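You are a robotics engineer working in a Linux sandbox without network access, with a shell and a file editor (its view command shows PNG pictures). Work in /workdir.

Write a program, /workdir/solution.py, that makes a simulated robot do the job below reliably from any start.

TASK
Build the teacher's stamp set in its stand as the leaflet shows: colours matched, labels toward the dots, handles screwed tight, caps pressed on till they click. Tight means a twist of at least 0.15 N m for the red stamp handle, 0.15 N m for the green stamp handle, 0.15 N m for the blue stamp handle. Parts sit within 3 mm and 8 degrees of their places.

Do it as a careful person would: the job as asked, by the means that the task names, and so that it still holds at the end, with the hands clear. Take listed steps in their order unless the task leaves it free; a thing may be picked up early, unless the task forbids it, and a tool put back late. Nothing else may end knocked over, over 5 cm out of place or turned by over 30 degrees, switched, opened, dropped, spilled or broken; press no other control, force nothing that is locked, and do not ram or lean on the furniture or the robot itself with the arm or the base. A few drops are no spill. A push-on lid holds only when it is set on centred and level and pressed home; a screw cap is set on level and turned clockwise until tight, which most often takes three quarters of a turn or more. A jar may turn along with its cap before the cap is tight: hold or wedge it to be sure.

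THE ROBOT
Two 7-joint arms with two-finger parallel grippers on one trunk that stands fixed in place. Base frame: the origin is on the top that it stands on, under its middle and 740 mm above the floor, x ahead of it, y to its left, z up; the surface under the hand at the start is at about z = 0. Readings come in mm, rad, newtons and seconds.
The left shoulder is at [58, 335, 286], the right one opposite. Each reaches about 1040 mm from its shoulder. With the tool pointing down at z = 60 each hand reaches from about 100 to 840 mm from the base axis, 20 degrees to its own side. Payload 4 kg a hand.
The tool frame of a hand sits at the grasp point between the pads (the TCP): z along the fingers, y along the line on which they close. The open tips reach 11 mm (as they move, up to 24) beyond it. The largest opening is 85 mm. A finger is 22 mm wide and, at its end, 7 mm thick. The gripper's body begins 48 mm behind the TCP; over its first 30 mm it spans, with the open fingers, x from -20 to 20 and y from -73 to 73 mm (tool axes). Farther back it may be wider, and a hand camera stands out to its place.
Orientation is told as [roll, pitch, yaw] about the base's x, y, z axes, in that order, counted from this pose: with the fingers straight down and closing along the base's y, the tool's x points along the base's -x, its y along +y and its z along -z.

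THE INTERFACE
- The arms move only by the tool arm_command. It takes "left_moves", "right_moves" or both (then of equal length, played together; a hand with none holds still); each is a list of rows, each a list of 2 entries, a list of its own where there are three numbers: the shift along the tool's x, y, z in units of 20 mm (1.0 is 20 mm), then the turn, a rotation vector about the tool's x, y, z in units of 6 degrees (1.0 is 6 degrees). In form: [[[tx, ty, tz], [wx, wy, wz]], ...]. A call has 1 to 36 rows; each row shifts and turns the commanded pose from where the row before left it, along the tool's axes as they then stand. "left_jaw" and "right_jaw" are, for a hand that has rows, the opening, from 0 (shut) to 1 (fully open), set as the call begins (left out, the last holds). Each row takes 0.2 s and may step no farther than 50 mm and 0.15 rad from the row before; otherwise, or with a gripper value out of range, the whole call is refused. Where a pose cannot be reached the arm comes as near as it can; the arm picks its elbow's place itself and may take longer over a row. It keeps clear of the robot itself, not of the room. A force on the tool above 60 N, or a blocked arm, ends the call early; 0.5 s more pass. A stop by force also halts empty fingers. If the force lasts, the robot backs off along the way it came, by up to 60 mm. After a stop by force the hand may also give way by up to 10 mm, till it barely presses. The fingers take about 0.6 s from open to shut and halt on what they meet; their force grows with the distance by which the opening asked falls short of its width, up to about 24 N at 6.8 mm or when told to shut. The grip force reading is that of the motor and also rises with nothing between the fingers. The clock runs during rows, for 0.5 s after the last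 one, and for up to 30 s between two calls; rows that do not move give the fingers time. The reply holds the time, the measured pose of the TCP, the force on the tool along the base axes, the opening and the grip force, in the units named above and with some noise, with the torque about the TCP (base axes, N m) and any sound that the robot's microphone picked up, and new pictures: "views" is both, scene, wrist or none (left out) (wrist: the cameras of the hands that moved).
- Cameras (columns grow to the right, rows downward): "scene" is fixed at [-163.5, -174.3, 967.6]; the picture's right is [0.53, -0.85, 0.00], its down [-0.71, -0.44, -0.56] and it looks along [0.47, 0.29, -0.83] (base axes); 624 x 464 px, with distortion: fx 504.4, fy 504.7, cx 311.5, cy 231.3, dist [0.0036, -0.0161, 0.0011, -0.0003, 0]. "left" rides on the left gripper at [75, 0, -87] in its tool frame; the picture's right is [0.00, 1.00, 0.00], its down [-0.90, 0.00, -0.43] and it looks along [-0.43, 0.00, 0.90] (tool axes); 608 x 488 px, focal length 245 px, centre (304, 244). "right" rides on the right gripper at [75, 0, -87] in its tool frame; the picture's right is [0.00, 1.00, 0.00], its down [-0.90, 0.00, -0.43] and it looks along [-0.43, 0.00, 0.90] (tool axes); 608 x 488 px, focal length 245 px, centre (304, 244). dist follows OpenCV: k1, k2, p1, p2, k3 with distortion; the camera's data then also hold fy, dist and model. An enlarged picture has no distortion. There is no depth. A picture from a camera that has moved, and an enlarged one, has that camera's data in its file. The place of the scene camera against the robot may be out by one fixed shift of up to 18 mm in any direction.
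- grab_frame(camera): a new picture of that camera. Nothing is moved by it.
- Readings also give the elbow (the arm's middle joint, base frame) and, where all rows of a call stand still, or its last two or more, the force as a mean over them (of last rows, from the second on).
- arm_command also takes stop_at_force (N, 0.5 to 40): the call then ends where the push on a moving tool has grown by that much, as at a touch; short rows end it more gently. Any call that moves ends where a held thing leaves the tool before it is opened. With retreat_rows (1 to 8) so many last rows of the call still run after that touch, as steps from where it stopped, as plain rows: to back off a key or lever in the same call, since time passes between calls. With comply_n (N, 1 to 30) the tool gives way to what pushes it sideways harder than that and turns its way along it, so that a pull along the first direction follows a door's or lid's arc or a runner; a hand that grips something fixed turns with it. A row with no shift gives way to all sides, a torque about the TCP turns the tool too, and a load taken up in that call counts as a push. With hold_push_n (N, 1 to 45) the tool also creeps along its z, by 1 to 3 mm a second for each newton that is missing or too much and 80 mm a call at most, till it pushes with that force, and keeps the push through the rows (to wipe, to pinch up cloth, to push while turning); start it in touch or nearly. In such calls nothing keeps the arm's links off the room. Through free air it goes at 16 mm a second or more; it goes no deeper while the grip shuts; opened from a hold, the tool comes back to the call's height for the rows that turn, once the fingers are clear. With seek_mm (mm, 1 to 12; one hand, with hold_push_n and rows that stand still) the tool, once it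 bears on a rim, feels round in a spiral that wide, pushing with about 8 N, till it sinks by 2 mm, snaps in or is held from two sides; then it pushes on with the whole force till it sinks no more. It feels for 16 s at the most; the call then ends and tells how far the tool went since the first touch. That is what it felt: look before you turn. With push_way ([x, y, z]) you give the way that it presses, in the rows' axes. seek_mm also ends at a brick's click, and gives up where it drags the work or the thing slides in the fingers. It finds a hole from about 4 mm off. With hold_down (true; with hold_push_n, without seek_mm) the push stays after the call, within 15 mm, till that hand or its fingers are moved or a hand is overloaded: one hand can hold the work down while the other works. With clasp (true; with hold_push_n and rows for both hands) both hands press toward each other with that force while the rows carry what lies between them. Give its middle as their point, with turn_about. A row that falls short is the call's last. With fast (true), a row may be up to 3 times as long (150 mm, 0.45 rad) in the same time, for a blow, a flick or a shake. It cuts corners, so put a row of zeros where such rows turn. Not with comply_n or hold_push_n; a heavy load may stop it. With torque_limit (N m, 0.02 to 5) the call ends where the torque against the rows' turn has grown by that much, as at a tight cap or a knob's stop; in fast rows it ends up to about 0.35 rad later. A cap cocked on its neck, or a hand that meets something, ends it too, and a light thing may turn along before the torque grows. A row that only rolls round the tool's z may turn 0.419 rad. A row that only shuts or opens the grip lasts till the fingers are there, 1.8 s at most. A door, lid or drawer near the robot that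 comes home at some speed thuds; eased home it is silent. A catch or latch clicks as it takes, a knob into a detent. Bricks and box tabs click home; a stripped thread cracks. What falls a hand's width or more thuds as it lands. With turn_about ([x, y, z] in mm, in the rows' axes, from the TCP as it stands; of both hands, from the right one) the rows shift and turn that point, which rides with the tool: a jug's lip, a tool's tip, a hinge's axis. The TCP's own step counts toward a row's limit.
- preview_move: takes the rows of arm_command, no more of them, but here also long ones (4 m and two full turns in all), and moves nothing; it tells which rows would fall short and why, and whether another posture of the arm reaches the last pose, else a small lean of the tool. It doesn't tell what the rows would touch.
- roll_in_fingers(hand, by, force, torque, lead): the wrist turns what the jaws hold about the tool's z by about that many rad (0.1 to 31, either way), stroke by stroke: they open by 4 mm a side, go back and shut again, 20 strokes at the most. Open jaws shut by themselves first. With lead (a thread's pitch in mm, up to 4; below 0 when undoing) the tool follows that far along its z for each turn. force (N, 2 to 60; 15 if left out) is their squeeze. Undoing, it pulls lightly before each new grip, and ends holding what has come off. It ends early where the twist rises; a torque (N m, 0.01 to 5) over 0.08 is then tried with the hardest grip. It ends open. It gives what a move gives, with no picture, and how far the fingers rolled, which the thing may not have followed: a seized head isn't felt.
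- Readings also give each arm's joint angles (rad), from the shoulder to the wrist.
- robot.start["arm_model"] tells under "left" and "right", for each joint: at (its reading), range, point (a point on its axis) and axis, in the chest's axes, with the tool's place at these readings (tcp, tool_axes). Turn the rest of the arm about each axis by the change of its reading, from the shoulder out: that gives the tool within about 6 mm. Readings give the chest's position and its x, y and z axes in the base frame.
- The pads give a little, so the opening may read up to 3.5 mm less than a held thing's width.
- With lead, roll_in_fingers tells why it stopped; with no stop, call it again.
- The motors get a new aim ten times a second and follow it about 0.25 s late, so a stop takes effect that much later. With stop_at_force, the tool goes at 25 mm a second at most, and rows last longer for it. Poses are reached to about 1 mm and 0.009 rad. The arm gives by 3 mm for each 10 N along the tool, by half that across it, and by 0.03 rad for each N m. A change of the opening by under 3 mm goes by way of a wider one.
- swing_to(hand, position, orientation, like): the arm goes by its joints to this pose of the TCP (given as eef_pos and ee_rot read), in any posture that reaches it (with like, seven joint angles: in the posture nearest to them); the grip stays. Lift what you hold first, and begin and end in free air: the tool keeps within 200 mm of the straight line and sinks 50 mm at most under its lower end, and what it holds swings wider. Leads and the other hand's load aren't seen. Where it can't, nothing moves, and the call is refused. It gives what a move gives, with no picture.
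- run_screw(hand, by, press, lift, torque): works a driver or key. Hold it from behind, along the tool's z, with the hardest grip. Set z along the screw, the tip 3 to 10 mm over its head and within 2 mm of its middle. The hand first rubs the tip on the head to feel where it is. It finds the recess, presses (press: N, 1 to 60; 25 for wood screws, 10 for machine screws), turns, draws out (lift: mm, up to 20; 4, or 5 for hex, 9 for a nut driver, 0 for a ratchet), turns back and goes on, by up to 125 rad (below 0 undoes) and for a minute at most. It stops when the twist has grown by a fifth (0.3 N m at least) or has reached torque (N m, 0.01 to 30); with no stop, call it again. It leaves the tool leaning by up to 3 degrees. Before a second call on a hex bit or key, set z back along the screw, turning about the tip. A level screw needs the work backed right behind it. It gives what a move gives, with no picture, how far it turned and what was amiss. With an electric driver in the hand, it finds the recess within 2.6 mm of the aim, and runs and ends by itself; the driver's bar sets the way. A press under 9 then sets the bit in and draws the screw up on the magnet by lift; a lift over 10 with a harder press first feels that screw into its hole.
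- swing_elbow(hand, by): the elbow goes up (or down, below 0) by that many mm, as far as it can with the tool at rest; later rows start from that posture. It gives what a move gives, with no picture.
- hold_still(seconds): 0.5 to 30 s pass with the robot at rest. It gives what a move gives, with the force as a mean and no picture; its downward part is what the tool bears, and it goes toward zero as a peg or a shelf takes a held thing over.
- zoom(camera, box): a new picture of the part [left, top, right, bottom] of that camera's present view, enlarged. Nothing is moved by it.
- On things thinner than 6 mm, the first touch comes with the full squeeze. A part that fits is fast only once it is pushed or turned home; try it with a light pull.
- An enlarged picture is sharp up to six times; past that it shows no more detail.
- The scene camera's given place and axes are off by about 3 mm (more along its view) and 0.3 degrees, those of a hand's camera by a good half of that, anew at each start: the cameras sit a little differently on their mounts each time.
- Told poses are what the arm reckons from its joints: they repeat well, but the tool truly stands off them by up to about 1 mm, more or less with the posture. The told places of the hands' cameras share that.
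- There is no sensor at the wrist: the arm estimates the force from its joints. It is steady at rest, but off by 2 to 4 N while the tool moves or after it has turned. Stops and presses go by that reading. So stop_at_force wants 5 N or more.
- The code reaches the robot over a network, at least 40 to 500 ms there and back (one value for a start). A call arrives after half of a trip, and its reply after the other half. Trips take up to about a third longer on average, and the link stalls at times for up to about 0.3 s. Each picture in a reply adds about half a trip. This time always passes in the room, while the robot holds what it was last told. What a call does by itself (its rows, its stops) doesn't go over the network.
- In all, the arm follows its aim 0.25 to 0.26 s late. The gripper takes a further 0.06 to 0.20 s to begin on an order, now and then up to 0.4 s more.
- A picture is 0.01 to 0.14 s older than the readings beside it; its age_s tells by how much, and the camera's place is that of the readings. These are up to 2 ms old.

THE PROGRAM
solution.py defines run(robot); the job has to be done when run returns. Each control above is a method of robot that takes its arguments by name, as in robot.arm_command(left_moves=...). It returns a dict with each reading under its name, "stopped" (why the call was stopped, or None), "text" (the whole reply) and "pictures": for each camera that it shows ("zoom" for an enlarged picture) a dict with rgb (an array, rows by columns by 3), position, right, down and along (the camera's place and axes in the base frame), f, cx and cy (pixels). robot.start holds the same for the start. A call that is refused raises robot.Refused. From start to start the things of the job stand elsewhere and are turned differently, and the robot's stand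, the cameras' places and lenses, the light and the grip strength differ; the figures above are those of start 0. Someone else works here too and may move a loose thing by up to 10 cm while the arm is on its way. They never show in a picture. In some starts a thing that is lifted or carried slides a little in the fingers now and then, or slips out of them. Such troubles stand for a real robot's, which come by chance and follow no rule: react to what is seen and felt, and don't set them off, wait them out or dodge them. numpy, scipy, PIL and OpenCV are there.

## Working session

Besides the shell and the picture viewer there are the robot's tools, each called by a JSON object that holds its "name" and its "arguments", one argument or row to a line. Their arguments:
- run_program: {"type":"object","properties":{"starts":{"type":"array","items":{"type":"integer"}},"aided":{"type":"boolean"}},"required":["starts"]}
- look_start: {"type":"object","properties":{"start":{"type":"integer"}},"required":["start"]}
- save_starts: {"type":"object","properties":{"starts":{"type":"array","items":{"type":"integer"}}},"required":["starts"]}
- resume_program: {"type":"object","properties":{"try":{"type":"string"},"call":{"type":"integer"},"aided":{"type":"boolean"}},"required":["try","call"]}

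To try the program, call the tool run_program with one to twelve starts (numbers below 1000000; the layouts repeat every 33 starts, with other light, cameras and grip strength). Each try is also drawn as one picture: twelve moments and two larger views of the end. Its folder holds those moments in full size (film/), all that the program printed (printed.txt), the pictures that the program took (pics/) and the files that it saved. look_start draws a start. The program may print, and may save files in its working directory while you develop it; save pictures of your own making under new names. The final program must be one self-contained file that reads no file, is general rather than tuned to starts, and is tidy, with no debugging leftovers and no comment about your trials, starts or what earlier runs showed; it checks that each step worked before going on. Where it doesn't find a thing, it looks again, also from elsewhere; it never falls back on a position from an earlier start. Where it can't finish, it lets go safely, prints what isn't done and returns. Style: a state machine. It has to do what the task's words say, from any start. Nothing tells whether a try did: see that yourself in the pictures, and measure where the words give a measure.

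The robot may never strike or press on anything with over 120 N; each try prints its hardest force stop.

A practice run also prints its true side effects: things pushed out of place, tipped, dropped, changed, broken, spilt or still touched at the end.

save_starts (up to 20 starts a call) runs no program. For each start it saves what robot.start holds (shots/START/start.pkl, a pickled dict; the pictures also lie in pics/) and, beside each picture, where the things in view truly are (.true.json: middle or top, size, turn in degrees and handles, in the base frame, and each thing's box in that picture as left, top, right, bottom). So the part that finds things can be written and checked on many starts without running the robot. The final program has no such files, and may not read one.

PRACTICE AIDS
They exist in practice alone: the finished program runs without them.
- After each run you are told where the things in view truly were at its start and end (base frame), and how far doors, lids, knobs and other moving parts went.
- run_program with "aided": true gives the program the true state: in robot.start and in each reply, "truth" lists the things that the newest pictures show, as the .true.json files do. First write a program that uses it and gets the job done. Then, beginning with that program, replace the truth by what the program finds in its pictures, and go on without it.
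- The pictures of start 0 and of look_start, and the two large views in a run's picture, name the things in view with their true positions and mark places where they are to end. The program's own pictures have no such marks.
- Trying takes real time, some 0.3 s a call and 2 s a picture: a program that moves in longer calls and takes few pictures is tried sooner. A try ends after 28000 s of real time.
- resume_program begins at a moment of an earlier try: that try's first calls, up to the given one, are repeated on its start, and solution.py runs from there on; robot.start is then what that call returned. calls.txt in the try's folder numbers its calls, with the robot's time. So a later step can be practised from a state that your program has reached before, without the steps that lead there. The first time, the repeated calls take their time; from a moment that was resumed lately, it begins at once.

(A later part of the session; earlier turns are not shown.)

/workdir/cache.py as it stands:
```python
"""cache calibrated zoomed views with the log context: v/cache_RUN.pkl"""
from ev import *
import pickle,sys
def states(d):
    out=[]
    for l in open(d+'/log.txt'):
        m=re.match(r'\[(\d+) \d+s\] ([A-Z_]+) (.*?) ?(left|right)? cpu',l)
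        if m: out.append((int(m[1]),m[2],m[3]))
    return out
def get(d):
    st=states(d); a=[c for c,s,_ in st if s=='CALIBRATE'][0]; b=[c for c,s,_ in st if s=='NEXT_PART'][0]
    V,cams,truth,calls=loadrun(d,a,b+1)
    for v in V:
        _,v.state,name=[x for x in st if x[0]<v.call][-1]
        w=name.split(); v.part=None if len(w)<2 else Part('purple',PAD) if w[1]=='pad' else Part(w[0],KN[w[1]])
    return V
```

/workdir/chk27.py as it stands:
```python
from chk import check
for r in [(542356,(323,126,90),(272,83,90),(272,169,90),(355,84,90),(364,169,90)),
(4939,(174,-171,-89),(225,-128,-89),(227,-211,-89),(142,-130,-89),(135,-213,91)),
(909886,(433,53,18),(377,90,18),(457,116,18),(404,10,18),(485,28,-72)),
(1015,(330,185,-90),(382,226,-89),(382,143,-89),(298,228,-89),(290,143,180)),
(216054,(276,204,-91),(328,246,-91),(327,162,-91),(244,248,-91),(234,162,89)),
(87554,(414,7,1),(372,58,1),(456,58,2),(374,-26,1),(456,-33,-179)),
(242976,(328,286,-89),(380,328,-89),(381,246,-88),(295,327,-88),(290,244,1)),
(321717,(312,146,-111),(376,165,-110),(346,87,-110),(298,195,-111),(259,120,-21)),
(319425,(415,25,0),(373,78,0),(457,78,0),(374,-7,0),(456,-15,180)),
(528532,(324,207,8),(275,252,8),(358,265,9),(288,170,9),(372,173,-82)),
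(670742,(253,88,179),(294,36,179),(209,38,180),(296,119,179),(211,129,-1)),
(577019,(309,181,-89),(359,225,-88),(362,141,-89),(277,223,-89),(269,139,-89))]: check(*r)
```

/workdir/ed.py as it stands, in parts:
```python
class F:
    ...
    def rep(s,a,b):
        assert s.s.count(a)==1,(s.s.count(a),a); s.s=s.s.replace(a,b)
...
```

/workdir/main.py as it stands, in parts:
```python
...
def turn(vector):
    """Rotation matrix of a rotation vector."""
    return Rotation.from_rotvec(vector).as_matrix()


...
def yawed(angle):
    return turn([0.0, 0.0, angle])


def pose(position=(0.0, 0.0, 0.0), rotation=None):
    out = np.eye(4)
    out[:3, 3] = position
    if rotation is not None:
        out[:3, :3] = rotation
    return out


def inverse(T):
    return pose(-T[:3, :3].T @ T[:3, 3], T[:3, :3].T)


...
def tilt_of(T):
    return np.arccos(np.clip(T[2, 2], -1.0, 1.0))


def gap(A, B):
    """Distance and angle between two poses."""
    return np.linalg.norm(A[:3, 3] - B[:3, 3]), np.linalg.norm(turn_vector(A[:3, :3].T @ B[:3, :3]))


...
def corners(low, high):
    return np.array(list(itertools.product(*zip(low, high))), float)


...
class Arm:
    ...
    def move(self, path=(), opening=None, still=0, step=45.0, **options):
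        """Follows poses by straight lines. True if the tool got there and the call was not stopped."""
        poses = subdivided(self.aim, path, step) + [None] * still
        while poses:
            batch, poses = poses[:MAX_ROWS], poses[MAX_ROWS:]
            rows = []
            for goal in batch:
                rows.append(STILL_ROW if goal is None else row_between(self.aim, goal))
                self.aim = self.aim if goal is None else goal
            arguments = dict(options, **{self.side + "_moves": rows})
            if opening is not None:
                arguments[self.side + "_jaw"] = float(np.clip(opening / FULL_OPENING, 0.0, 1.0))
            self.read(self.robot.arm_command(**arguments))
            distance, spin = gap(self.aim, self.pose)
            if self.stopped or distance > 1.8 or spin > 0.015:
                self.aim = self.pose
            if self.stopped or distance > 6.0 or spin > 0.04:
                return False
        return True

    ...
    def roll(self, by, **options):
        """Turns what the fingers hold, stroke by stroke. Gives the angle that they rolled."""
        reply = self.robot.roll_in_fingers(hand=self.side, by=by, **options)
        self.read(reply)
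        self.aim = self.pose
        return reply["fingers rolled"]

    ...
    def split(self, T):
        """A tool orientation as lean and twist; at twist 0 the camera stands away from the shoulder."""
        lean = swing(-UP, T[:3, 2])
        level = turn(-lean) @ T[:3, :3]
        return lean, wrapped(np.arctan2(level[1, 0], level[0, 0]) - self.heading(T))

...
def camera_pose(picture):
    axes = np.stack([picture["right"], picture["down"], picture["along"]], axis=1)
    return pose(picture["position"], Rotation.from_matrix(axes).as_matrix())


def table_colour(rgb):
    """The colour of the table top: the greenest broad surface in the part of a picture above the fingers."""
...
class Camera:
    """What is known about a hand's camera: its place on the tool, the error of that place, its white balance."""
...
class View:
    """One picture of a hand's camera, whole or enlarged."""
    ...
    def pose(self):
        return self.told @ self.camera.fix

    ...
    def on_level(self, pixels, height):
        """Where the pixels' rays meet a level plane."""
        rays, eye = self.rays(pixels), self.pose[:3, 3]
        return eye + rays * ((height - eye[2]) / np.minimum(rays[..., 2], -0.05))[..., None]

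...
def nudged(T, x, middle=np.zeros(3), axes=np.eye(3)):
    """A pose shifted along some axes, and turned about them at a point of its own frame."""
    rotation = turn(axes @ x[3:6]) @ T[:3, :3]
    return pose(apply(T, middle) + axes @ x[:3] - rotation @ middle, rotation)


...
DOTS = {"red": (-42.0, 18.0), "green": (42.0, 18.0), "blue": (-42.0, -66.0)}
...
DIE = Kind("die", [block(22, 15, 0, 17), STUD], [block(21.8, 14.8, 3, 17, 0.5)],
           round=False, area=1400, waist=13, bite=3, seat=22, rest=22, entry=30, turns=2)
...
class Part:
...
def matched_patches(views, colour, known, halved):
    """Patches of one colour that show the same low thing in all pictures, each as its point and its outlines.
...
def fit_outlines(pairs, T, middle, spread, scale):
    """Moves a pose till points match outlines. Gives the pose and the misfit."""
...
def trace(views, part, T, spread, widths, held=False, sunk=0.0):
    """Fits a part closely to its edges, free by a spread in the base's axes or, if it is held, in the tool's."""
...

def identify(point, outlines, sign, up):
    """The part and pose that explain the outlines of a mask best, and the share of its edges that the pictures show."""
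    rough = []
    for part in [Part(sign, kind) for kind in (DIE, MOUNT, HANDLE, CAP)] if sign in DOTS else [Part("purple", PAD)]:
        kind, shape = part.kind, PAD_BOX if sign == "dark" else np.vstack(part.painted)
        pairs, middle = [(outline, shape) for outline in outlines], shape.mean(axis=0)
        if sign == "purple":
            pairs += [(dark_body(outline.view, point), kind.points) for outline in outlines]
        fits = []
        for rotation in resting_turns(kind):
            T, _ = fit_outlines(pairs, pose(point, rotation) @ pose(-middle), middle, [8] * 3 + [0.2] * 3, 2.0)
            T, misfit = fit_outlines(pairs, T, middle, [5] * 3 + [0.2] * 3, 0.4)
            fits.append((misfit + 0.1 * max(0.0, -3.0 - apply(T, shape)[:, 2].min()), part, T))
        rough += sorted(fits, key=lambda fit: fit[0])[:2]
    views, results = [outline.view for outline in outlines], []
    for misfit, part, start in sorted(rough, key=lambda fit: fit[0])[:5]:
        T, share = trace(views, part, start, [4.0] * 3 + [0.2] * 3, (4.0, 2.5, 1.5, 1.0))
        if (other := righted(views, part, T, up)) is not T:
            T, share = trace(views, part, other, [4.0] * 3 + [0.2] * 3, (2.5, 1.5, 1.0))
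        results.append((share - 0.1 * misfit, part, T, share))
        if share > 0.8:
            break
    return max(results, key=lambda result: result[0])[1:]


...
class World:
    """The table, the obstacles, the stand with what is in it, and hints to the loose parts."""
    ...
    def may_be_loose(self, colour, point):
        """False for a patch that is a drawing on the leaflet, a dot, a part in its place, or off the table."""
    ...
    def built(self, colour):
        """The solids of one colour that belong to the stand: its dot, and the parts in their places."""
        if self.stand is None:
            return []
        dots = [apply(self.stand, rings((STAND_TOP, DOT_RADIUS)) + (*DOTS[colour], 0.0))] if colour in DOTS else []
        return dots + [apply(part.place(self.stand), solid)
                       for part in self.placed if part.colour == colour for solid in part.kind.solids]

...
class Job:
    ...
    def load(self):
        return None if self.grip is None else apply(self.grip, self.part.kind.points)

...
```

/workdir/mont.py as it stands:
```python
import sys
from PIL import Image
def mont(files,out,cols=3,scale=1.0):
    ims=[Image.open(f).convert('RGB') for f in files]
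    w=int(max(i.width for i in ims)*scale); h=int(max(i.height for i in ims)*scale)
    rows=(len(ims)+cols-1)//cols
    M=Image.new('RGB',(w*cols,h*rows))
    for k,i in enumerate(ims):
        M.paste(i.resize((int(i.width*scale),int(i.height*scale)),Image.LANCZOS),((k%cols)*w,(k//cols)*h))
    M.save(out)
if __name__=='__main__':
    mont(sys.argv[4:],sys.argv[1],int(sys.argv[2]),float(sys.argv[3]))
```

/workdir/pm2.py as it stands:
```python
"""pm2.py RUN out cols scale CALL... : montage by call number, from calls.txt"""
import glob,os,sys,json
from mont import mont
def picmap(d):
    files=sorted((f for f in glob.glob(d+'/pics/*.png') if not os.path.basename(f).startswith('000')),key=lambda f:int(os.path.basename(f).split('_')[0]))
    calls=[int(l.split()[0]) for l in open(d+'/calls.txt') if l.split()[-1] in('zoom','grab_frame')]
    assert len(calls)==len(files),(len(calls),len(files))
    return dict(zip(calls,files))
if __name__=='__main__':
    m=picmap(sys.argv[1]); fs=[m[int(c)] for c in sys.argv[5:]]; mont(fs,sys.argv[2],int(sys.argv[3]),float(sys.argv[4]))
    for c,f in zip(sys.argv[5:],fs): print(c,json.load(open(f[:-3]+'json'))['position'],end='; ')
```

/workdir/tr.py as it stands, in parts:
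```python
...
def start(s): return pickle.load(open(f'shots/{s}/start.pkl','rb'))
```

```bash
cd /workdir && cat > sq.py <<'E'
"""sq.py RUN... : picture sequence of a plain run (F find triple, G grip zoom, S whole frame, z other zoom, R roll)"""
import sys,json,re
from pm2 import picmap
for d in sys.argv[1:]:
    m=picmap(d); calls=[(int(l.split()[0]),l.split()[-1]) for l in open(d+'/calls.txt')]
    name=dict(calls); seq=[]; skip=set()
    for c,n in calls:
        if c in skip: continue
        if n=='roll_in_fingers': seq.append((c,'R'))
        elif n=='grab_frame': seq.append((c,'S'))
        elif n=='zoom':
            j=json.load(open(m[c][:-3]+'json')); u,v=(304-j['cx'])/j['f'],(244-j['cy'])/j['f']
            if [name.get(c+k) for k in (1,2,3,4)]==['arm_command','zoom']*2 and v<-0.15: seq.append((c,'F')); skip|={c+2,c+4}
            else: seq.append((c,'G' if 560<j['f']<860 and abs(u)<0.08 and 0.08<v<0.36 else 'z'))
    s=''.join(k for _,k in seq); first=s.index('F')
    print(d.split('start')[1],s[first:].replace('F',' F'))
    print('   suspects:',[(seq[x.start()][0],x.group()) for x in re.finditer('F[^F]*',s) if not re.fullmatch(r'Fz{1,2}(GSGR*Sz+(Sz)*|GG)',x.group())])
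E
python3 sq.py runs/027_*
```

```text
1015  FzGSGSz FzGSGSz FzGSGSz FzzGSGSzz FzzGSGSzz FzzGSGSzz FzGSGRRSz FzGSGRRSz FzGSGRRSz FzGSGSz FzGSGSz FzGSGSz FzGG FzGSGSzSzSzSz
   suspects: []
216054  FzGSGSz FzGSGSz FzGSGSz FzzGSGSzz FzzGSGSzz FzzGSGSSzz FzGG FzGSGRRSz FzGG FzGG FzGG FzGSGRRSz FzGG FzGSGRRSz FzGG FzGSGSz FzGG FzGSGSz FzGG FzGSGSz FzGG FzGSGSzSzSzSz
   suspects: [(255, 'FzzGSGSSzz')]
242976  FzGSGSz FzGSGSz FS FzGG FzGSGSz FS FzzGG FzzGSGSzz FzzGSGSzz FzzGSGSzz FzGSGRRSz FzGSGRRSz FzGG FzGSGRRSz FzGSGSz FzGSGSz FzGG FzGSGSz FzGG FzGSGSzSzSzSz
   suspects: [(142, 'FS'), (213, 'FS')]
319425  FS FzGSGSGSz FzGSGSz FzGG FzGSGSz FzzGSGSzz FzzGSGSzz FzzGG FzzGSGSzz FzGSGRRSz FzGSGRRSz FzGSGRRSz FzGG FzGSGSz FzGSGSz FzGSGSz FzGSGSzSzSzSz
   suspects: [(92, 'FS'), (100, 'FzGSGSGSz')]
321717  FzGSGSz FzG FzGG FzGSGSz FzGSGSz FzzGSGSzz FzzGSGSzz FzzGSGSzz FzGSGRRSz FzGSGRRSz FzGSGRRSz FzGSGSz FzGSGSz FzGG FzGSGSz FzGG FzGSGSzSzSzSz
   suspects: [(109, 'FzG')]
4939  FzGG FzGSGSz FzGSGSz Fz FzGSGSz FzzGSGSzz Fzz FzzGG FzzGSGSzz FzzGG FzzGSGSzz FzGSGRRSz FzGSGRRSz FzGSGRRSz FzGSGSz FS FzGSGSz FzGSGSz FzGG FzGSGSzSzSzSz
   suspects: [(173, 'Fz'), (258, 'Fzz'), (565, 'FS')]
528532  FzGSGSz FzGSGSz FzGSGSz FzzGG FzzGSGSzz FzzGSGSzz FzzGSGSzz FzGSGRRSz FzGSGRRSz FzGSGRRSz FzGSGSz FzGG FzGSGSz FzGSGSz FzGG FzGSGSzSzSzSz
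   suspects: []
542356  Fz FzGG FzGSGSz Fz FzGSGSz FzGSGG FzGSGSz FzzGSGSzz FzzGSGSzz FzzGG FzzGSGSGSzz FzGSGRRSz FzGSGRRSz FzGG FzGG FzGSGRRSz FzGSGSz FzGG FzGSGSz FzGSGSz FzGG FzG FzGG Fzzz FzGG FzGSGSzSzSzSz
   suspects: [(90, 'Fz'), (173, 'Fz'), (217, 'FzGSGG'), (396, 'FzzGSGSGSzz'), (768, 'FzG'), (818, 'Fzzz')]
577019  FzGSGSz FzGSGSz FzGSGSz FzzGSGSzz FzzGSGSzz FzzGSGSzz FzGSGRRSz FzGSGRRSz FzGG FzGG FzGG FzGSGRRSz FzGSGSz FzGSGSz FzGSGSz FzGG FzGSGSzSzSzSz
   suspects: []
670742  FzGSGSz FzGSGSz FzGG FzGSGSz Fzz FzzGSGSzz FzzGSGSzz FzzGSGSzz FzGG FzGSGRRSz FzGSGRRSz FzGSGRRSz FzGG FzGSGSz FzGSGSz FzGSGSz FzGSGSGSzSzSzSz
   suspects: [(201, 'Fzz'), (611, 'FzGSGSGSzSzSzSz')]
87554  FS FzGSGSz FzGSGSz FzGSGSz FzzGSGSzz FzzGSGSzz FzzGSGSzz FzGG FzGG FzGSGRRSz FzGSGRRSz FzGSGRRSz FzGSGSz FzGSGSz FzGSGSz FzGG FzGSGSzSzSzSz
   suspects: [(92, 'FS')]
909886  FzGSGSz FzG FS FS FS FS F F Fz FS FS FS FS F FS FS FS FSSSSSSSSSSSSSSSSSSS FS FS F Fz F F FzGG FzGG FzGG FzGSGSz FzGG FzGSGSz FzzGSGSzz FzzGSGSzzz FzzGG FzzGSGSzz FzGSGRRSz FzGSGRRSz FzGSGRRSz FzGSGSz FzGG FzGSGSz FzGSGSz FzGSGSzSzSzSz
   suspects: [(121, 'FzG'), (143, 'FS'), (151, 'FS'), (159, 'FS'), (167, 'FS'), (175, 'F'), (182, 'F'), (189, 'Fz'), (205, 'FS'), (215, 'FS'), (225, 'FS'), (233, 'FS'), (241, 'F'), (248, 'FS'), (256, 'FS'), (264, 'FS'), (272, 'FSSSSSSSSSSSSSSSSSSS'), (328, 'FS'), (336, 'FS'), (344, 'F'), (351, 'Fz'), (369, 'F'), (376, 'F')]
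```

```bash
cd /workdir && d=runs/027_start909886; sed -n 121,145p $d/calls.txt | tr '\n' ';'; echo; awk '$1>=121 && $1<=420 && $NF=="zoom"{printf $1" "}' $d/calls.txt; echo; for s in 321717:109:150 542356:768:850 4939:173:200 4939:258:290 670742:201:225; do IFS=: read a b c <<< $s; echo -n "$a: "; awk -v b=$b -v c=$c '$1>=b && $1<=c{printf $1":"substr($NF,1,1)" "}' runs/027_start$a/calls.txt; echo; done
```

```text
121 176.2 s zoom;122 177.6 s arm_command;123 177.7 s zoom;124 178.9 s arm_command;125 179.1 s zoom;126 184.6 s arm_command;127 184.7 s preview_move;128 187.6 s arm_command;129 187.7 s zoom;130 189.1 s arm_command;131 191.5 s arm_command;132 193.3 s arm_command;133 193.4 s preview_move;134 194.8 s arm_command;135 194.9 s zoom;136 195.2 s preview_move;137 197.3 s arm_command;138 197.4 s preview_move;139 199.1 s arm_command;140 200.1 s preview_move;141 201.9 s arm_command;142 203.9 s arm_command;143 204.1 s zoom;144 205.4 s arm_command;145 205.5 s zoom;
121 123 125 129 135 143 145 147 151 153 155 159 161 163 167 169 171 175 177 179 182 184 186 189 191 193 197 205 207 209 215 217 219 225 227 229 233 235 237 241 243 245 248 250 252 256 258 260 264 266 268 272 274 276 328 330 332 336 338 340 344 346 348 351 353 355 361 369 371 373 376 378 380 383 385 387 393 399 406 416 418 420 
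321717: 109:z 110:a 111:z 112:a 113:z 114:a 115:p 116:a 117:z 118:a 119:a 120:a 121:p 122:a 123:z 124:p 125:a 126:p 127:a 128:p 129:a 130:a 131:z 132:a 133:z 134:a 135:z 136:a 137:p 138:a 139:z 140:a 141:a 142:a 143:p 144:a 145:z 146:p 147:a 148:s 149:a 150:z 
542356: 768:z 769:a 770:z 771:a 772:z 773:a 774:p 775:a 776:z 777:a 778:a 779:a 780:p 781:a 782:z 783:p 784:a 785:p 786:a 787:p 788:a 789:a 790:z 791:a 792:z 793:a 794:z 795:a 796:p 797:a 798:z 799:a 800:a 801:a 802:p 803:a 804:z 805:p 806:a 807:s 808:z 809:a 810:a 811:a 812:a 813:p 814:a 815:p 816:a 817:a 818:z 819:a 820:z 821:a 822:z 823:a 824:p 825:a 826:z 827:a 828:a 829:a 830:p 831:a 832:z 833:p 834:a 835:z 836:a 837:a 838:a 839:a 840:p 841:a 842:p 843:a 844:a 845:z 846:a 847:z 848:a 849:z 850:a 
4939: 173:z 174:a 175:z 176:a 177:z 178:a 179:p 180:a 181:z 182:p 183:a 184:a 185:z 186:a 187:z 188:a 189:z 190:a 191:p 192:a 193:z 194:a 195:a 196:a 197:p 198:a 199:z 200:p 
4939: 258:z 259:a 260:z 261:a 262:z 263:p 264:a 265:z 266:a 267:p 268:a 269:z 270:a 271:a 272:p 273:a 274:p 275:a 276:a 277:z 278:a 279:z 280:a 281:z 282:p 283:a 284:z 285:a 286:p 287:a 288:z 289:a 290:a 
670742: 201:z 202:a 203:z 204:a 205:z 206:p 207:a 208:s 209:a 210:z 211:a 212:p 213:a 214:z 215:a 216:a 217:p 218:a 219:p 220:a 221:a 222:z 223:a 224:z 225:a 
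```

```bash
cd /workdir && python3 pm2.py runs/027_start909886 v/m1.png 4 0.5 121 129 135 143 175 189 197 241 351 383 393 399 >/dev/null; python3 - <<'E'
from pm2 import picmap
from mont import mont
fs=[]
for s,cs in [(321717,[117,123,131,139]),(542356,[776,782,790,798]),(542356,[826,832,835,845]),(542356,[230,236,242,255])]:
    m=picmap(f'runs/027_start{s}'); fs+=[m[c] for c in cs]
mont(fs,'v/m2.png',4,0.5)
E
```

```text
(no output)
```

View /workdir/v/m1.png

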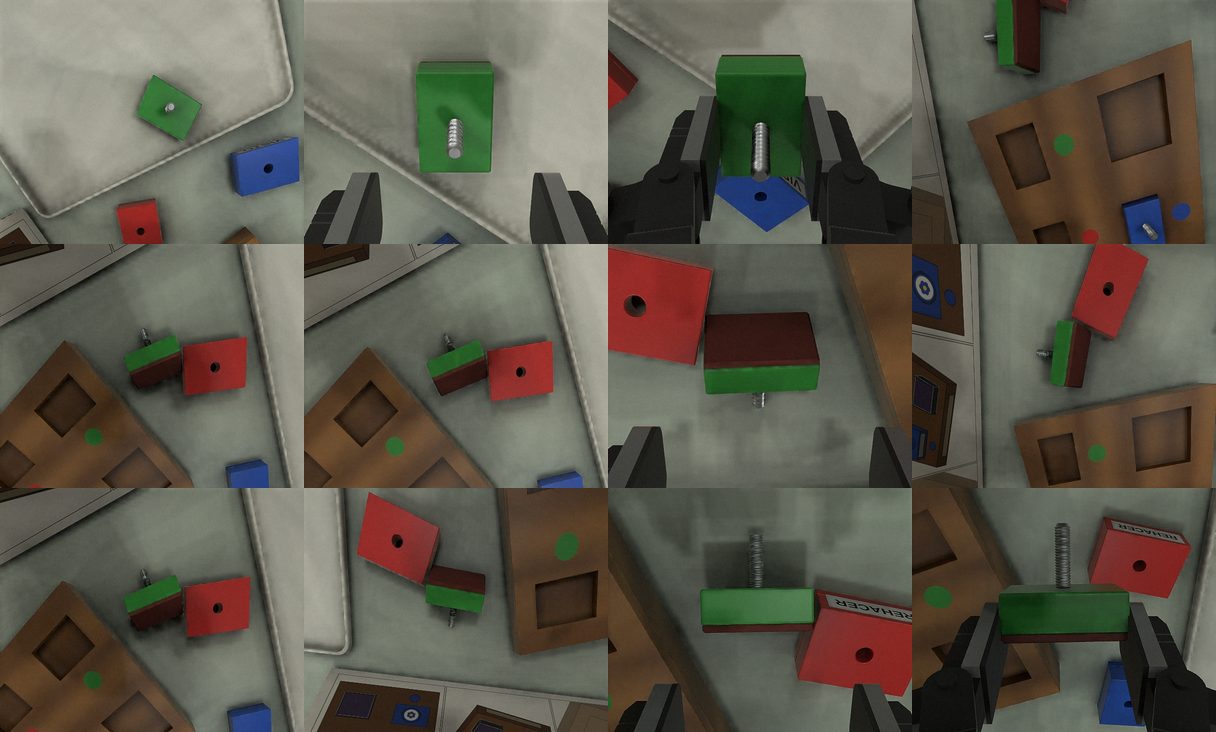

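View /workdir/v/m2.png

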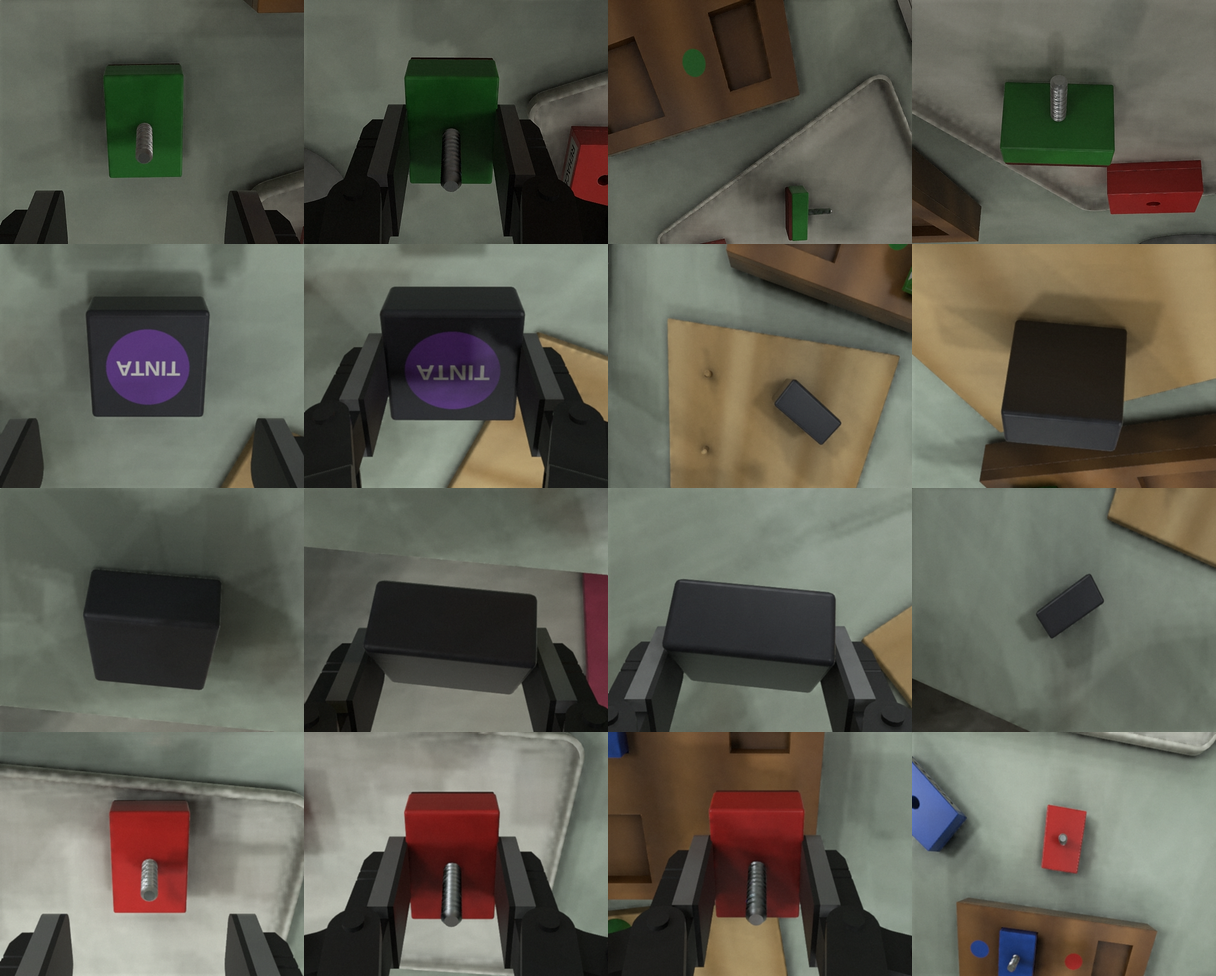

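```bash
cd /workdir; cat tch.py; cat dv.py | head -40
```

```text
import json,cv2,numpy as np,main as m,pm2,time
d='runs/026_start542356'; M=pm2.picmap(d)
def pic(f):
    p=json.load(open(f[:-3]+'json')); p['rgb']=cv2.imread(f)[...,::-1].copy(); return p
mount=m.pose([75,0,-87],m.Rotation.from_matrix(np.array([[0,1,0],[-.9,0,-.43],[-.43,0,.9]]).T).as_matrix())
def camera(c):
    p=pic(M[c]); return m.Camera(p,m.camera_pose(p)@m.inverse(mount))
calls=[(int(l.split()[0]),l.split()[-1]) for l in open(d+'/calls.txt')]
zooms=[c for c,n in calls if n=='zoom' and c>160]
trip=[zooms[i:i+3] for i in range(0,len(zooms),3)]
w=m.World(); w.stand=m.pose([324,125,0],m.yawed(np.radians(90))); w.inland[:]=200
for t in trip:
    cam=camera(t[-1]+1); V=[m.View(pic(M[c]),cam,85.0) for c in t]
    if np.linalg.norm(V[0].pose[:2,3]-[110,-50])>130: continue
    out=[]; t0=time.time()
    for h in (False,True):
        out.append([(str(s.part),np.round(s.pose[:3,3]).tolist(),round(np.degrees(m.tilt_of(s.pose))),round(s.share,2)) for s in w.sightings(V,'green','green',m.UP,h)])
    print(t[0],*out,round(time.time()-t0,1))
import json,glob,numpy as np,cv2
def load(f):
    d=json.load(open(f[:-4]+'.json'))
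    for k in ('position','right','down','along'): d[k]=np.array(d[k])
    d['rgb']=cv2.imread(f)[:,:,::-1].copy()
    return d
def proj(d,P):
    q=np.asarray(P,float)-d['position']; z=q@d['along']
    return np.stack([d['cx']+d['f']*(q@d['right'])/z,d['cy']+d['f']*(q@d['down'])/z],-1)
def rect(d,O,ex,ey,half,res):
    g=np.arange(-half,half+1e-9,res); X,Y=np.meshgrid(g,-g)
    P=np.array(O)+X[...,None]*np.array(ex)+Y[...,None]*np.array(ey)
    uv=proj(d,P).astype(np.float32)
    return cv2.remap(d['rgb'],uv[...,0],uv[...,1],cv2.INTER_CUBIC)
def grid(im,half,res,step):
    im=im.copy()
    for g in np.arange(-int(half/step)*step,half+1e-9,step):
        k=int(round((g+half)/res)); o=im.copy()
        cv2.line(o,(k,0),(k,im.shape[0]),(255,255,0),1);cv2.line(o,(0,k),(im.shape[1],k),(255,255,0),1)
        im=cv2.addWeighted(im,.7,o,.3,0)
        cv2.putText(im,f'{g:g}',(k+1,10),0,.35,(255,255,255));cv2.putText(im,f'{-g:g}',(0,k-1),0,.35,(255,255,255))
    return im
def save(f,im): cv2.imwrite(f,im[:,:,::-1])
```

```bash
cd /workdir && cat > tl.py <<'E'
import json,cv2,numpy as np,main as m,pm2,time,sys
d='runs/027_start909886'; M=pm2.picmap(d)
def pic(f):
    p=json.load(open(f[:-3]+'json')); p['rgb']=cv2.imread(f)[...,::-1].copy(); return p
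mount=m.pose([75,0,-87],m.Rotation.from_matrix(np.array([[0,1,0],[-.9,0,-.43],[-.43,0,.9]]).T).as_matrix())
calls=[(int(l.split()[0]),l.split()[-1]) for l in open(d+'/calls.txt')]
frames=[c for c,n in calls if n=='grab_frame']
def camera(c):
    p=pic(M[min(frames,key=lambda k:abs(k-c))]); return m.Camera(p,m.camera_pose(p)@m.inverse(mount))
starts=[143,151,159,167,175,182,189,205,215,225,233,241,248,256,264,272,328,336,344,351,369,376,383]
def world():
    w=m.World(); w.stand=m.pose([433,53,0],m.yawed(np.radians(18))); w.inland[:]=200; w.placed=[m.Part('blue',m.DIE)]; return w
def views(c):
    cam=camera(c+5); return [m.View(pic(M[k]),cam,85.0) for k in (c,c+2,c+4)]
if __name__=='__main__':
  for c in starts:
    V=views(c); w=world(); t0=time.time(); out=[]
    for point,outl in m.matched_patches(V,'green',w.built('green'),False):
        whole=np.mean([o.free for o in outl])
        if not w.may_be_loose('green',point): out.append(('not loose',np.round(point).tolist())); continue
        part,T,share=m.identify(point,outl,'green',m.UP)
        out.append((np.round(point).tolist(),round(whole,2),str(part),np.round(T[:3,3]).tolist(),round(np.degrees(m.tilt_of(T))),np.round(T[:3,2],2).tolist(),round(share,2)))
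    print(c,np.round(V[0].on_level(V[0].size/2,15)[:2]),out,round(time.time()-t0,1),flush=True)
E
timeout 560 python3 tl.py
```

```text
143 [486.  83.] [([543.0, 125.0, 16.0], np.float64(0.86), 'green die', [544.0, 114.0, 8.0], 87, [0.07, 1.0, 0.05], np.float64(0.48))] 1.4
151 [726. 238.] [([726.0, 257.0, 13.0], np.float64(1.0), 'green mount', [728.0, 256.0, -1.0], 9, [-0.16, -0.05, 0.99], np.float64(0.81))] 0.9
159 [273. -62.] [([280.0, -57.0, 40.0], np.float64(1.0), 'green handle', [279.0, -57.0, -1.0], 0, [-0.0, -0.0, 1.0], np.float64(0.91))] 0.9
167 [246. -50.] [([280.0, -57.0, 38.0], np.float64(1.0), 'green handle', [280.0, -58.0, -1.0], 0, [-0.0, -0.0, 1.0], np.float64(0.86))] 0.9
175 [540. 116.] [([543.0, 124.0, 27.0], np.float64(1.0), 'green die', [541.0, 112.0, 13.0], 99, [0.03, 0.99, -0.16], np.float64(0.63))] 1.4
182 [538. 111.] [([543.0, 124.0, 27.0], np.float64(1.0), 'green die', [540.0, 112.0, 13.0], 98, [0.03, 0.99, -0.13], np.float64(0.59))] 0.9
189 [541. 119.] [([543.0, 124.0, 28.0], np.float64(1.0), 'green die', [541.0, 112.0, 14.0], 99, [0.05, 0.99, -0.16], np.float64(0.64))] 0.9
205 [540. 130.] [([541.0, 123.0, 26.0], np.float64(1.0), 'green die', [541.0, 116.0, 6.0], 79, [0.04, 0.98, 0.19], np.float64(0.4))] 0.9
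215 [168. 239.] [([163.0, 258.0, 4.0], np.float64(1.0), 'green cap', [163.0, 258.0, -3.0], 1, [-0.01, -0.0, 1.0], np.float64(0.94))] 0.6
225 [241. -44.] [([280.0, -58.0, 39.0], np.float64(1.0), 'green handle', [279.0, -58.0, -1.0], 0, [-0.0, 0.0, 1.0], np.float64(0.95))] 0.6
233 [795. 426.] [] 0.1
241 [535. 120.] [([543.0, 124.0, 28.0], np.float64(1.0), 'green die', [541.0, 111.0, 14.0], 99, [0.04, 0.99, -0.16], np.float64(0.63))] 1.1
248 [537. 125.] [([543.0, 122.0, 28.0], np.float64(1.0), 'green die', [541.0, 110.0, 14.0], 99, [0.02, 0.99, -0.15], np.float64(0.52))] 1.0
256 [491.  90.] [([543.0, 122.0, 20.0], np.float64(1.0), 'green die', [543.0, 114.0, 9.0], 80, [0.05, 0.98, 0.17], np.float64(0.52))] 0.9
264 [250. -37.] [([279.0, -59.0, 40.0], np.float64(1.0), 'green handle', [279.0, -59.0, -1.0], 0, [0.0, 0.01, 1.0], np.float64(0.87))] 0.6
272 [796. 426.] [] 0.1
328 [270. -70.] [([280.0, -57.0, 40.0], np.float64(1.0), 'green handle', [279.0, -58.0, -1.0], 0, [0.0, -0.0, 1.0], np.float64(0.93))] 0.8
336 [734. 231.] [([726.0, 256.0, 16.0], np.float64(1.0), 'green mount', [728.0, 255.0, -0.0], 9, [-0.15, -0.01, 0.99], np.float64(0.74))] 1.0
344 [538. 116.] [([543.0, 124.0, 27.0], np.float64(1.0), 'green die', [541.0, 112.0, 15.0], 100, [0.04, 0.98, -0.17], np.float64(0.66))] 0.9
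351 [539. 114.] [([543.0, 124.0, 28.0], np.float64(1.0), 'green die', [541.0, 111.0, 13.0], 102, [0.04, 0.98, -0.21], np.float64(0.59))] 0.9
369 [544. 129.] [([541.0, 123.0, 29.0], np.float64(1.0), 'green die', [540.0, 107.0, 22.0], 124, [0.06, 0.83, -0.56], np.float64(0.62))] 0.9
376 [535. 119.] [([544.0, 123.0, 27.0], np.float64(1.0), 'green die', [542.0, 107.0, 22.0], 125, [0.03, 0.82, -0.58], np.float64(0.88)), ([516.0, 236.0, 70.0], np.float64(0.68), 'green cap', [515.0, 228.0, 73.0], 80, [0.39, 0.9, 0.18], np.float64(0.63))] 1.5
383 [539. 130.] [([541.0, 123.0, 28.0], np.float64(1.0), 'green die', [541.0, 107.0, 21.0], 125, [0.05, 0.81, -0.58], np.float64(0.84))] 0.7
```

```bash
cd /workdir && cat > tl2.py <<'E'
from tl import *
V=views(383); w=world()
(point,outl),=[x for x in m.matched_patches(V,'green',w.built('green'),False) if x[0][2]<50]
part,T0,share=m.identify(point,outl,'green',m.UP)
print(np.round(T0,2))
for c in [143,175,182,189,205,241,248,256,344,351,369,376]:
    V=views(c)
    (point,outl),=[x for x in m.matched_patches(V,'green',w.built('green'),False) if np.linalg.norm(x[0][:2]-[543,124])<20]
    T,s=m.trace(V,part,T0,[4.0]*3+[0.2]*3,(4.0,2.5,1.5,1.0))
    _,T1,s1=m.identify(point,outl,'green',m.UP)
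    out=[]
    for ax in range(2):
      for a in (-0.45,0.45):
        S=m.nudged(T1,np.append(np.zeros(3),a*T1[:3,ax]),part.kind.middle)
        T2,s2=m.trace(V,part,S,[4.0]*3+[0.2]*3,(4.0,2.5,1.5,1.0)); out.append((round(np.degrees(m.tilt_of(T2))),round(float(s2),2)))
    print(c,'true start',round(np.degrees(m.tilt_of(T))),round(s,2),'| now',round(np.degrees(m.tilt_of(T1))),round(s1,2),'| rocked',out,flush=True)
E
timeout 560 python3 tl2.py; sed -n 1,60p fe.py
```

```text
[[ 1.0000e+00 -0.0000e+00  5.0000e-02  5.4096e+02]
 [-4.0000e-02 -5.8000e-01  8.1000e-01  1.0707e+02]
 [ 3.0000e-02 -8.2000e-01 -5.8000e-01  2.1440e+01]
 [ 0.0000e+00  0.0000e+00  0.0000e+00  1.0000e+00]]
143 true start 126 0.8 | now 87 0.48 | rocked [(126, 0.77), (59, 0.57), (82, 0.24), (81, 0.21)]
175 true start 124 0.75 | now 99 0.63 | rocked [(71, 0.39), (105, 0.6), (101, 0.26), (101, 0.22)]
182 true start 124 0.71 | now 98 0.59 | rocked [(69, 0.37), (105, 0.46), (92, 0.23), (101, 0.28)]
189 true start 124 0.84 | now 99 0.64 | rocked [(74, 0.42), (137, 0.49), (108, 0.25), (100, 0.28)]
205 true start 125 0.84 | now 79 0.4 | rocked [(120, 0.53), (74, 0.45), (80, 0.24), (80, 0.24)]
241 true start 125 0.79 | now 99 0.63 | rocked [(125, 0.79), (69, 0.36), (105, 0.25), (101, 0.22)]
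248 true start 125 0.89 | now 99 0.52 | rocked [(125, 0.89), (77, 0.42), (106, 0.3), (112, 0.29)]
256 true start 128 0.75 | now 80 0.52 | rocked [(56, 0.45), (127, 0.75), (70, 0.28), (76, 0.16)]
344 true start 125 0.78 | now 100 0.66 | rocked [(104, 0.55), (71, 0.37), (101, 0.29), (97, 0.23)]
351 true start 124 0.73 | now 102 0.59 | rocked [(74, 0.38), (106, 0.52), (101, 0.25), (106, 0.29)]
369 true start 125 0.84 | now 124 0.62 | rocked [(125, 0.84), (125, 0.85), (126, 0.77), (125, 0.84)]
376 true start 125 0.88 | now 125 0.88 | rocked [(125, 0.88), (125, 0.89), (125, 0.89), (125, 0.83)]
"""fe.py RUNS: find evaluation; pickles per-find results (v/fe_RUN.pkl)"""
import sys,io,contextlib
from cache import *
def finds(s):
    with contextlib.redirect_stdout(io.StringIO()): V=[v for v in get('runs/'+s) if v.zoomed and v.part]
    F=[v for v in V if v.state=='FIND']
    return [F[i:i+3] for i in range(0,len(F)-2,3)]
def peaks(view,part,T):
    mark,side,_=MARKS[part.kind]; facing=side*unit(apply(inverse(T),view.pose[:3,3])-mark[0,2]*UP)[2]
    if mark is not STUD and facing<0.35: return None
    hidden=view.fingers|view.drawn([apply(T,part.kind.solids[0])] if facing<0 else [],2)
    c=Crossings(view,T,*silhouette(view,T,[mark]),0.5,hidden); return c.contrast().max(axis=1)[c.free]
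if __name__=='__main__':
  R={}; t0=time.time(); n=0
  for s in sys.argv[1:]:
    for vs in finds(s):
        p0=vs[0].part; t=vs[-1].truth.get(tname(p0))
        if not t: continue
        for point,ol in matched_patches(vs,p0.colour,[]):
            if np.mean([o.free for o in ol])<=0.6 or np.linalg.norm(np.array(t['centre'])-point)>24: continue
            n+=1; p,T,q=identify(point,ol,p0.colour,UP); T=settled(vs,p,T,q) if q>.58 else T
            e=[q,*(mid(p,T)-t['centre']),np.degrees(tilt_of(T))-t['tilt']]; R.setdefault(p0.kind.name,[]).append(e)
            mk=[round(np.mean([mark_shown(v,p,P) for v in vs]),2) for P in (T,p.overturned(T))] if p.kind in MARKS else [1,0]
            if p!=p0 or q<.7 or np.abs(e[1:]).max()>4 or mk[0]-mk[1]<.4: print(s,vs[0].call,p0,'as',p,np.round(e,2),t['centre'],t['tilt'],mk,flush=True)
  for k,r in R.items():
    r=np.array(r); print(k,len(r),'q',np.round(np.percentile(r[:,0],[0,10,50]),2),'sd',np.round(r[:,1:].std(0),1),'max',np.round(np.abs(r[:,1:]).max(0),1))
  print((time.time()-t0)/n)
```

```bash
cd /workdir && cat ed.py | head -20; grep -ln "def identify" src/*.py; python3 - <<'E'
from ed import F
import subprocess
fn=subprocess.check_output("grep -l 'def identify' src/*.py",shell=True,text=True).strip().split('/')[1]
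with F(fn) as f:
    f.rep('''def identify(point, outlines, sign, up):''','''def propped_dies(point, outlines, colour):
    """Yields rough fits of a die that leans on its stud, rubber up, so that only its upper side shows its colour."""
    sides = [(corners((-21.8, 14.8, 3), (21.8, 14.8, 17)), [2.1, 0.0, 0.0]),
             (corners((-21.8, -14.8, 3), (-21.8, 14.8, 17)), [0.0, 2.2, 0.0])]
    for (side, lean), half_turn in itertools.product(sides if colour in DOTS else [], (0.0, np.pi)):
        pairs, middle = [(outline, side) for outline in outlines], side.mean(axis=0)
        starts = [pose(point, yawed(half_turn + k * np.pi / 4) @ turn(lean)) @ pose(-middle) for k in range(4)]
        T, misfit = min((fit_outlines(pairs, start, middle, [5.0] * 3 + [1e-5, 1e-5, 0.2], 0.4) for start in starts),
                        key=lambda fit: fit[1])
        yield misfit, Part(colour, DIE), T


def identify(point, outlines, sign, up):''')
    f.rep('''    for misfit, part, start in sorted(rough, key=lambda fit: fit[0])[:5]:
''','''    likeliest = sorted(rough, key=lambda fit: fit[0])[:5]
    for misfit, part, start in itertools.chain(likeliest, propped_dies(point, outlines, sign)):
''')
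E
cat src/*.py > main.py; timeout 500 python3 tl.py | grep -E "die" | sed 's/np.float64//g' | cut -c1-200
```

```text
class F:
    def __init__(s,p): s.p='/workdir/src/'+p if '/' not in p else p; s.s=open(s.p).read()
    def __enter__(s): return s
    def __exit__(s,t,*a):
        if t is None: open(s.p,'w').write(s.s)
    def rep(s,a,b):
        assert s.s.count(a)==1,(s.s.count(a),a); s.s=s.s.replace(a,b)
    def between(s,a,b,new):
        i=s.s.index(a); j=s.s.index(b,i+1); s.s=s.s[:i]+new+s.s[j:]
src/55_parts.py
143 [486.  83.] [([543.0, 125.0, 16.0], (0.86), 'green die', [542.0, 107.0, 21.0], 126, [0.05, 0.81, -0.59], (0.8))] 1.6
175 [540. 116.] [([543.0, 124.0, 27.0], (1.0), 'green die', [542.0, 108.0, 22.0], 124, [0.04, 0.83, -0.56], (0.75))] 1.7
182 [538. 111.] [([543.0, 124.0, 27.0], (1.0), 'green die', [542.0, 108.0, 22.0], 124, [0.05, 0.83, -0.56], (0.71))] 1.5
189 [541. 119.] [([543.0, 124.0, 28.0], (1.0), 'green die', [542.0, 108.0, 22.0], 124, [0.05, 0.82, -0.57], (0.84))] 1.3
205 [540. 130.] [([541.0, 123.0, 26.0], (1.0), 'green die', [541.0, 107.0, 22.0], 125, [0.05, 0.81, -0.58], (0.84))] 1.1
241 [535. 120.] [([543.0, 124.0, 28.0], (1.0), 'green die', [542.0, 108.0, 22.0], 125, [0.04, 0.82, -0.57], (0.78))] 1.1
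248 [537. 125.] [([543.0, 122.0, 28.0], (1.0), 'green die', [542.0, 107.0, 22.0], 125, [0.03, 0.82, -0.58], (0.9))] 1.1
256 [491.  90.] [([543.0, 122.0, 20.0], (1.0), 'green die', [541.0, 107.0, 22.0], 128, [0.1, 0.79, -0.61], (0.73))] 1.8
344 [538. 116.] [([543.0, 124.0, 27.0], (1.0), 'green die', [542.0, 108.0, 22.0], 125, [0.04, 0.82, -0.57], (0.77))] 1.6
351 [539. 114.] [([543.0, 124.0, 28.0], (1.0), 'green die', [542.0, 108.0, 22.0], 124, [0.03, 0.82, -0.57], (0.73))] 1.7
369 [544. 129.] [([541.0, 123.0, 29.0], (1.0), 'green die', [541.0, 107.0, 22.0], 125, [0.05, 0.81, -0.58], (0.85))] 1.5
376 [535. 119.] [([544.0, 123.0, 27.0], (1.0), 'green die', [542.0, 107.0, 22.0], 125, [0.03, 0.82, -0.58], (0.88)), ([516.0, 236.0, 70.0], (0.68), 'green cap', [515.0, 228.0, 73.0], 80, [0.39, 0.9, 0
383 [539. 130.] [([541.0, 123.0, 28.0], (1.0), 'green die', [541.0, 107.0, 21.0], 125, [0.05, 0.81, -0.58], (0.84))] 1.0
```

```bash
cd /workdir && cat > tl3.py <<'E'
import json,cv2,numpy as np,main as m,pm2,time,sys
cv2.setNumThreads(1)
def pic(f):
    p=json.load(open(f[:-3]+'json')); p['rgb']=cv2.imread(f)[...,::-1].copy(); return p
mount=m.pose([75,0,-87],m.Rotation.from_matrix(np.array([[0,1,0],[-.9,0,-.43],[-.43,0,.9]]).T).as_matrix())
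new=m.propped_dies; used=[0]
def spy(*a):
    used[0]+=1
    yield from new(*a)
t0=time.time(); n=k=0
for d in sys.argv[1:]:
    M=pm2.picmap(d); calls=[(int(l.split()[0]),l.split()[-1]) for l in open(d+'/calls.txt')]; name=dict(calls)
    cams={}
    for side in ('left','right'):
        fs=[M[c] for c,x in calls if x=='grab_frame' and side in M[c] and c<90]
        p=pic(fs[0]); cams[side]=m.Camera(p,m.camera_pose(p)@m.inverse(mount)); cams[side].tables=[m.table_colour(pic(f)['rgb']) for f in fs[:6]]
    frames=[c for c,x in calls if x=='grab_frame']; skip=set()
    for c,x in calls:
        if x!='zoom' or c in skip or [name.get(c+j) for j in (1,2,3,4)]!=['arm_command','zoom']*2: continue
        skip|={c+2,c+4}; P=[pic(M[j]) for j in (c,c+2,c+4)]
        side=P[0].get('camera') or ('left' if 'left' in M[min(frames,key=lambda j:abs(j-c-10))] else 'right')
        V=[m.View(p,cams[side if side in cams else 'left'],85.0) for p in P]
        for colour in m.DOTS:
            for point,outl in m.matched_patches(V,colour,[],False):
                if np.mean([o.free for o in outl])<=0.6 or np.linalg.norm((V[0].on_level(V[0].size/2,15)-point)[:2])>70: continue
                n+=1; used[0]=0; m.propped_dies=spy; b=m.identify(point,outl,colour,m.UP)
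                if not used[0]: continue
                k+=1; m.propped_dies=lambda *a:iter(()); a=m.identify(point,outl,colour,m.UP)
                if (a[0]!=b[0] or m.gap(a[1],b[1])[0]>0.01) and max(a[2],b[2])>0.5:
                    print(d[-9:],c,np.round(point),*[(str(r[0]),round(np.degrees(m.tilt_of(r[1]))),round(float(r[2]),2)) for r in (a,b)],flush=True)
    if time.time()-t0>400: print('stopped after',d); break
print(n,'patches',k,'reached the new starts',round(time.time()-t0))
E
export OMP_NUM_THREADS=1 OPENBLAS_NUM_THREADS=1; python3 tl3.py runs/027_* > v/r27.txt 2>&1 & python3 tl3.py runs/026_* > v/r26.txt 2>&1; wait; cat v/r27.txt v/r26.txt
```

```text
art909886 175 [543. 124.  27.] ('green die', 99, 0.63) ('green die', 124, 0.75)
art909886 182 [543. 124.  27.] ('green die', 103, 0.57) ('green die', 124, 0.72)
art909886 189 [543. 124.  28.] ('green die', 98, 0.65) ('green die', 125, 0.85)
art909886 205 [541. 123.  26.] ('green die', 78, 0.5) ('green die', 125, 0.84)
art909886 241 [543. 124.  28.] ('green die', 99, 0.63) ('green die', 125, 0.78)
art909886 248 [543. 122.  28.] ('green die', 94, 0.54) ('green die', 125, 0.9)
art909886 256 [543. 123.  19.] ('green die', 79, 0.52) ('green die', 128, 0.71)
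art909886 344 [543. 124.  27.] ('green die', 100, 0.67) ('green die', 125, 0.79)
art909886 351 [543. 124.  28.] ('green die', 102, 0.57) ('green die', 124, 0.73)
art909886 369 [541. 123.  28.] ('green die', 122, 0.62) ('green die', 126, 0.85)
art909886 376 [544. 123.  27.] ('green die', 90, 0.6) ('green die', 125, 0.91)
art909886 383 [541. 123.  26.] ('green die', 78, 0.45) ('green die', 125, 0.85)
art909886 416 [ 467. -144.   18.] ('green die', 120, 0.7) ('green die', 125, 0.93)
260 patches 47 reached the new starts 353
art518685 111 [494.  32.  55.] ('blue die', 123, 0.61) ('blue die', 124, 0.63)
art518685 118 [494.  33.  54.] ('blue die', 99, 0.6) ('blue die', 124, 0.71)
art518685 125 [494.  38.  51.] ('blue die', 118, 0.6) ('blue die', 118, 0.6)
art518685 161 [ 351. -188.   26.] ('red cap', 83, 0.26) ('red die', 88, 0.62)
art518685 179 [ 306. -225.   29.] ('red cap', 73, 0.26) ('red die', 90, 0.61)
art518685 266 [ 671. -120.   29.] ('green die', 125, 0.73) ('green die', 127, 0.89)
art518685 299 [ 591. -163.   28.] ('red cap', 90, 0.22) ('red die', 87, 0.61)
art542356 215 [100. -46.   8.] ('green die', 157, 0.17) ('green die', 4, 0.93)
art632147 464 [511. 218.  45.] ('blue cap', 84, 0.5) ('blue die', 30, 0.57)
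art632147 464 [510. 214.  23.] ('blue cap', 90, 0.43) ('blue die', 130, 0.51)
250 patches 52 reached the new starts 363
```

```bash
cd /workdir && python3 pm2.py runs/026_start518685 v/m1.png 4 0.5 111 161 179 266 >/dev/null
```

```text
(no output)
```

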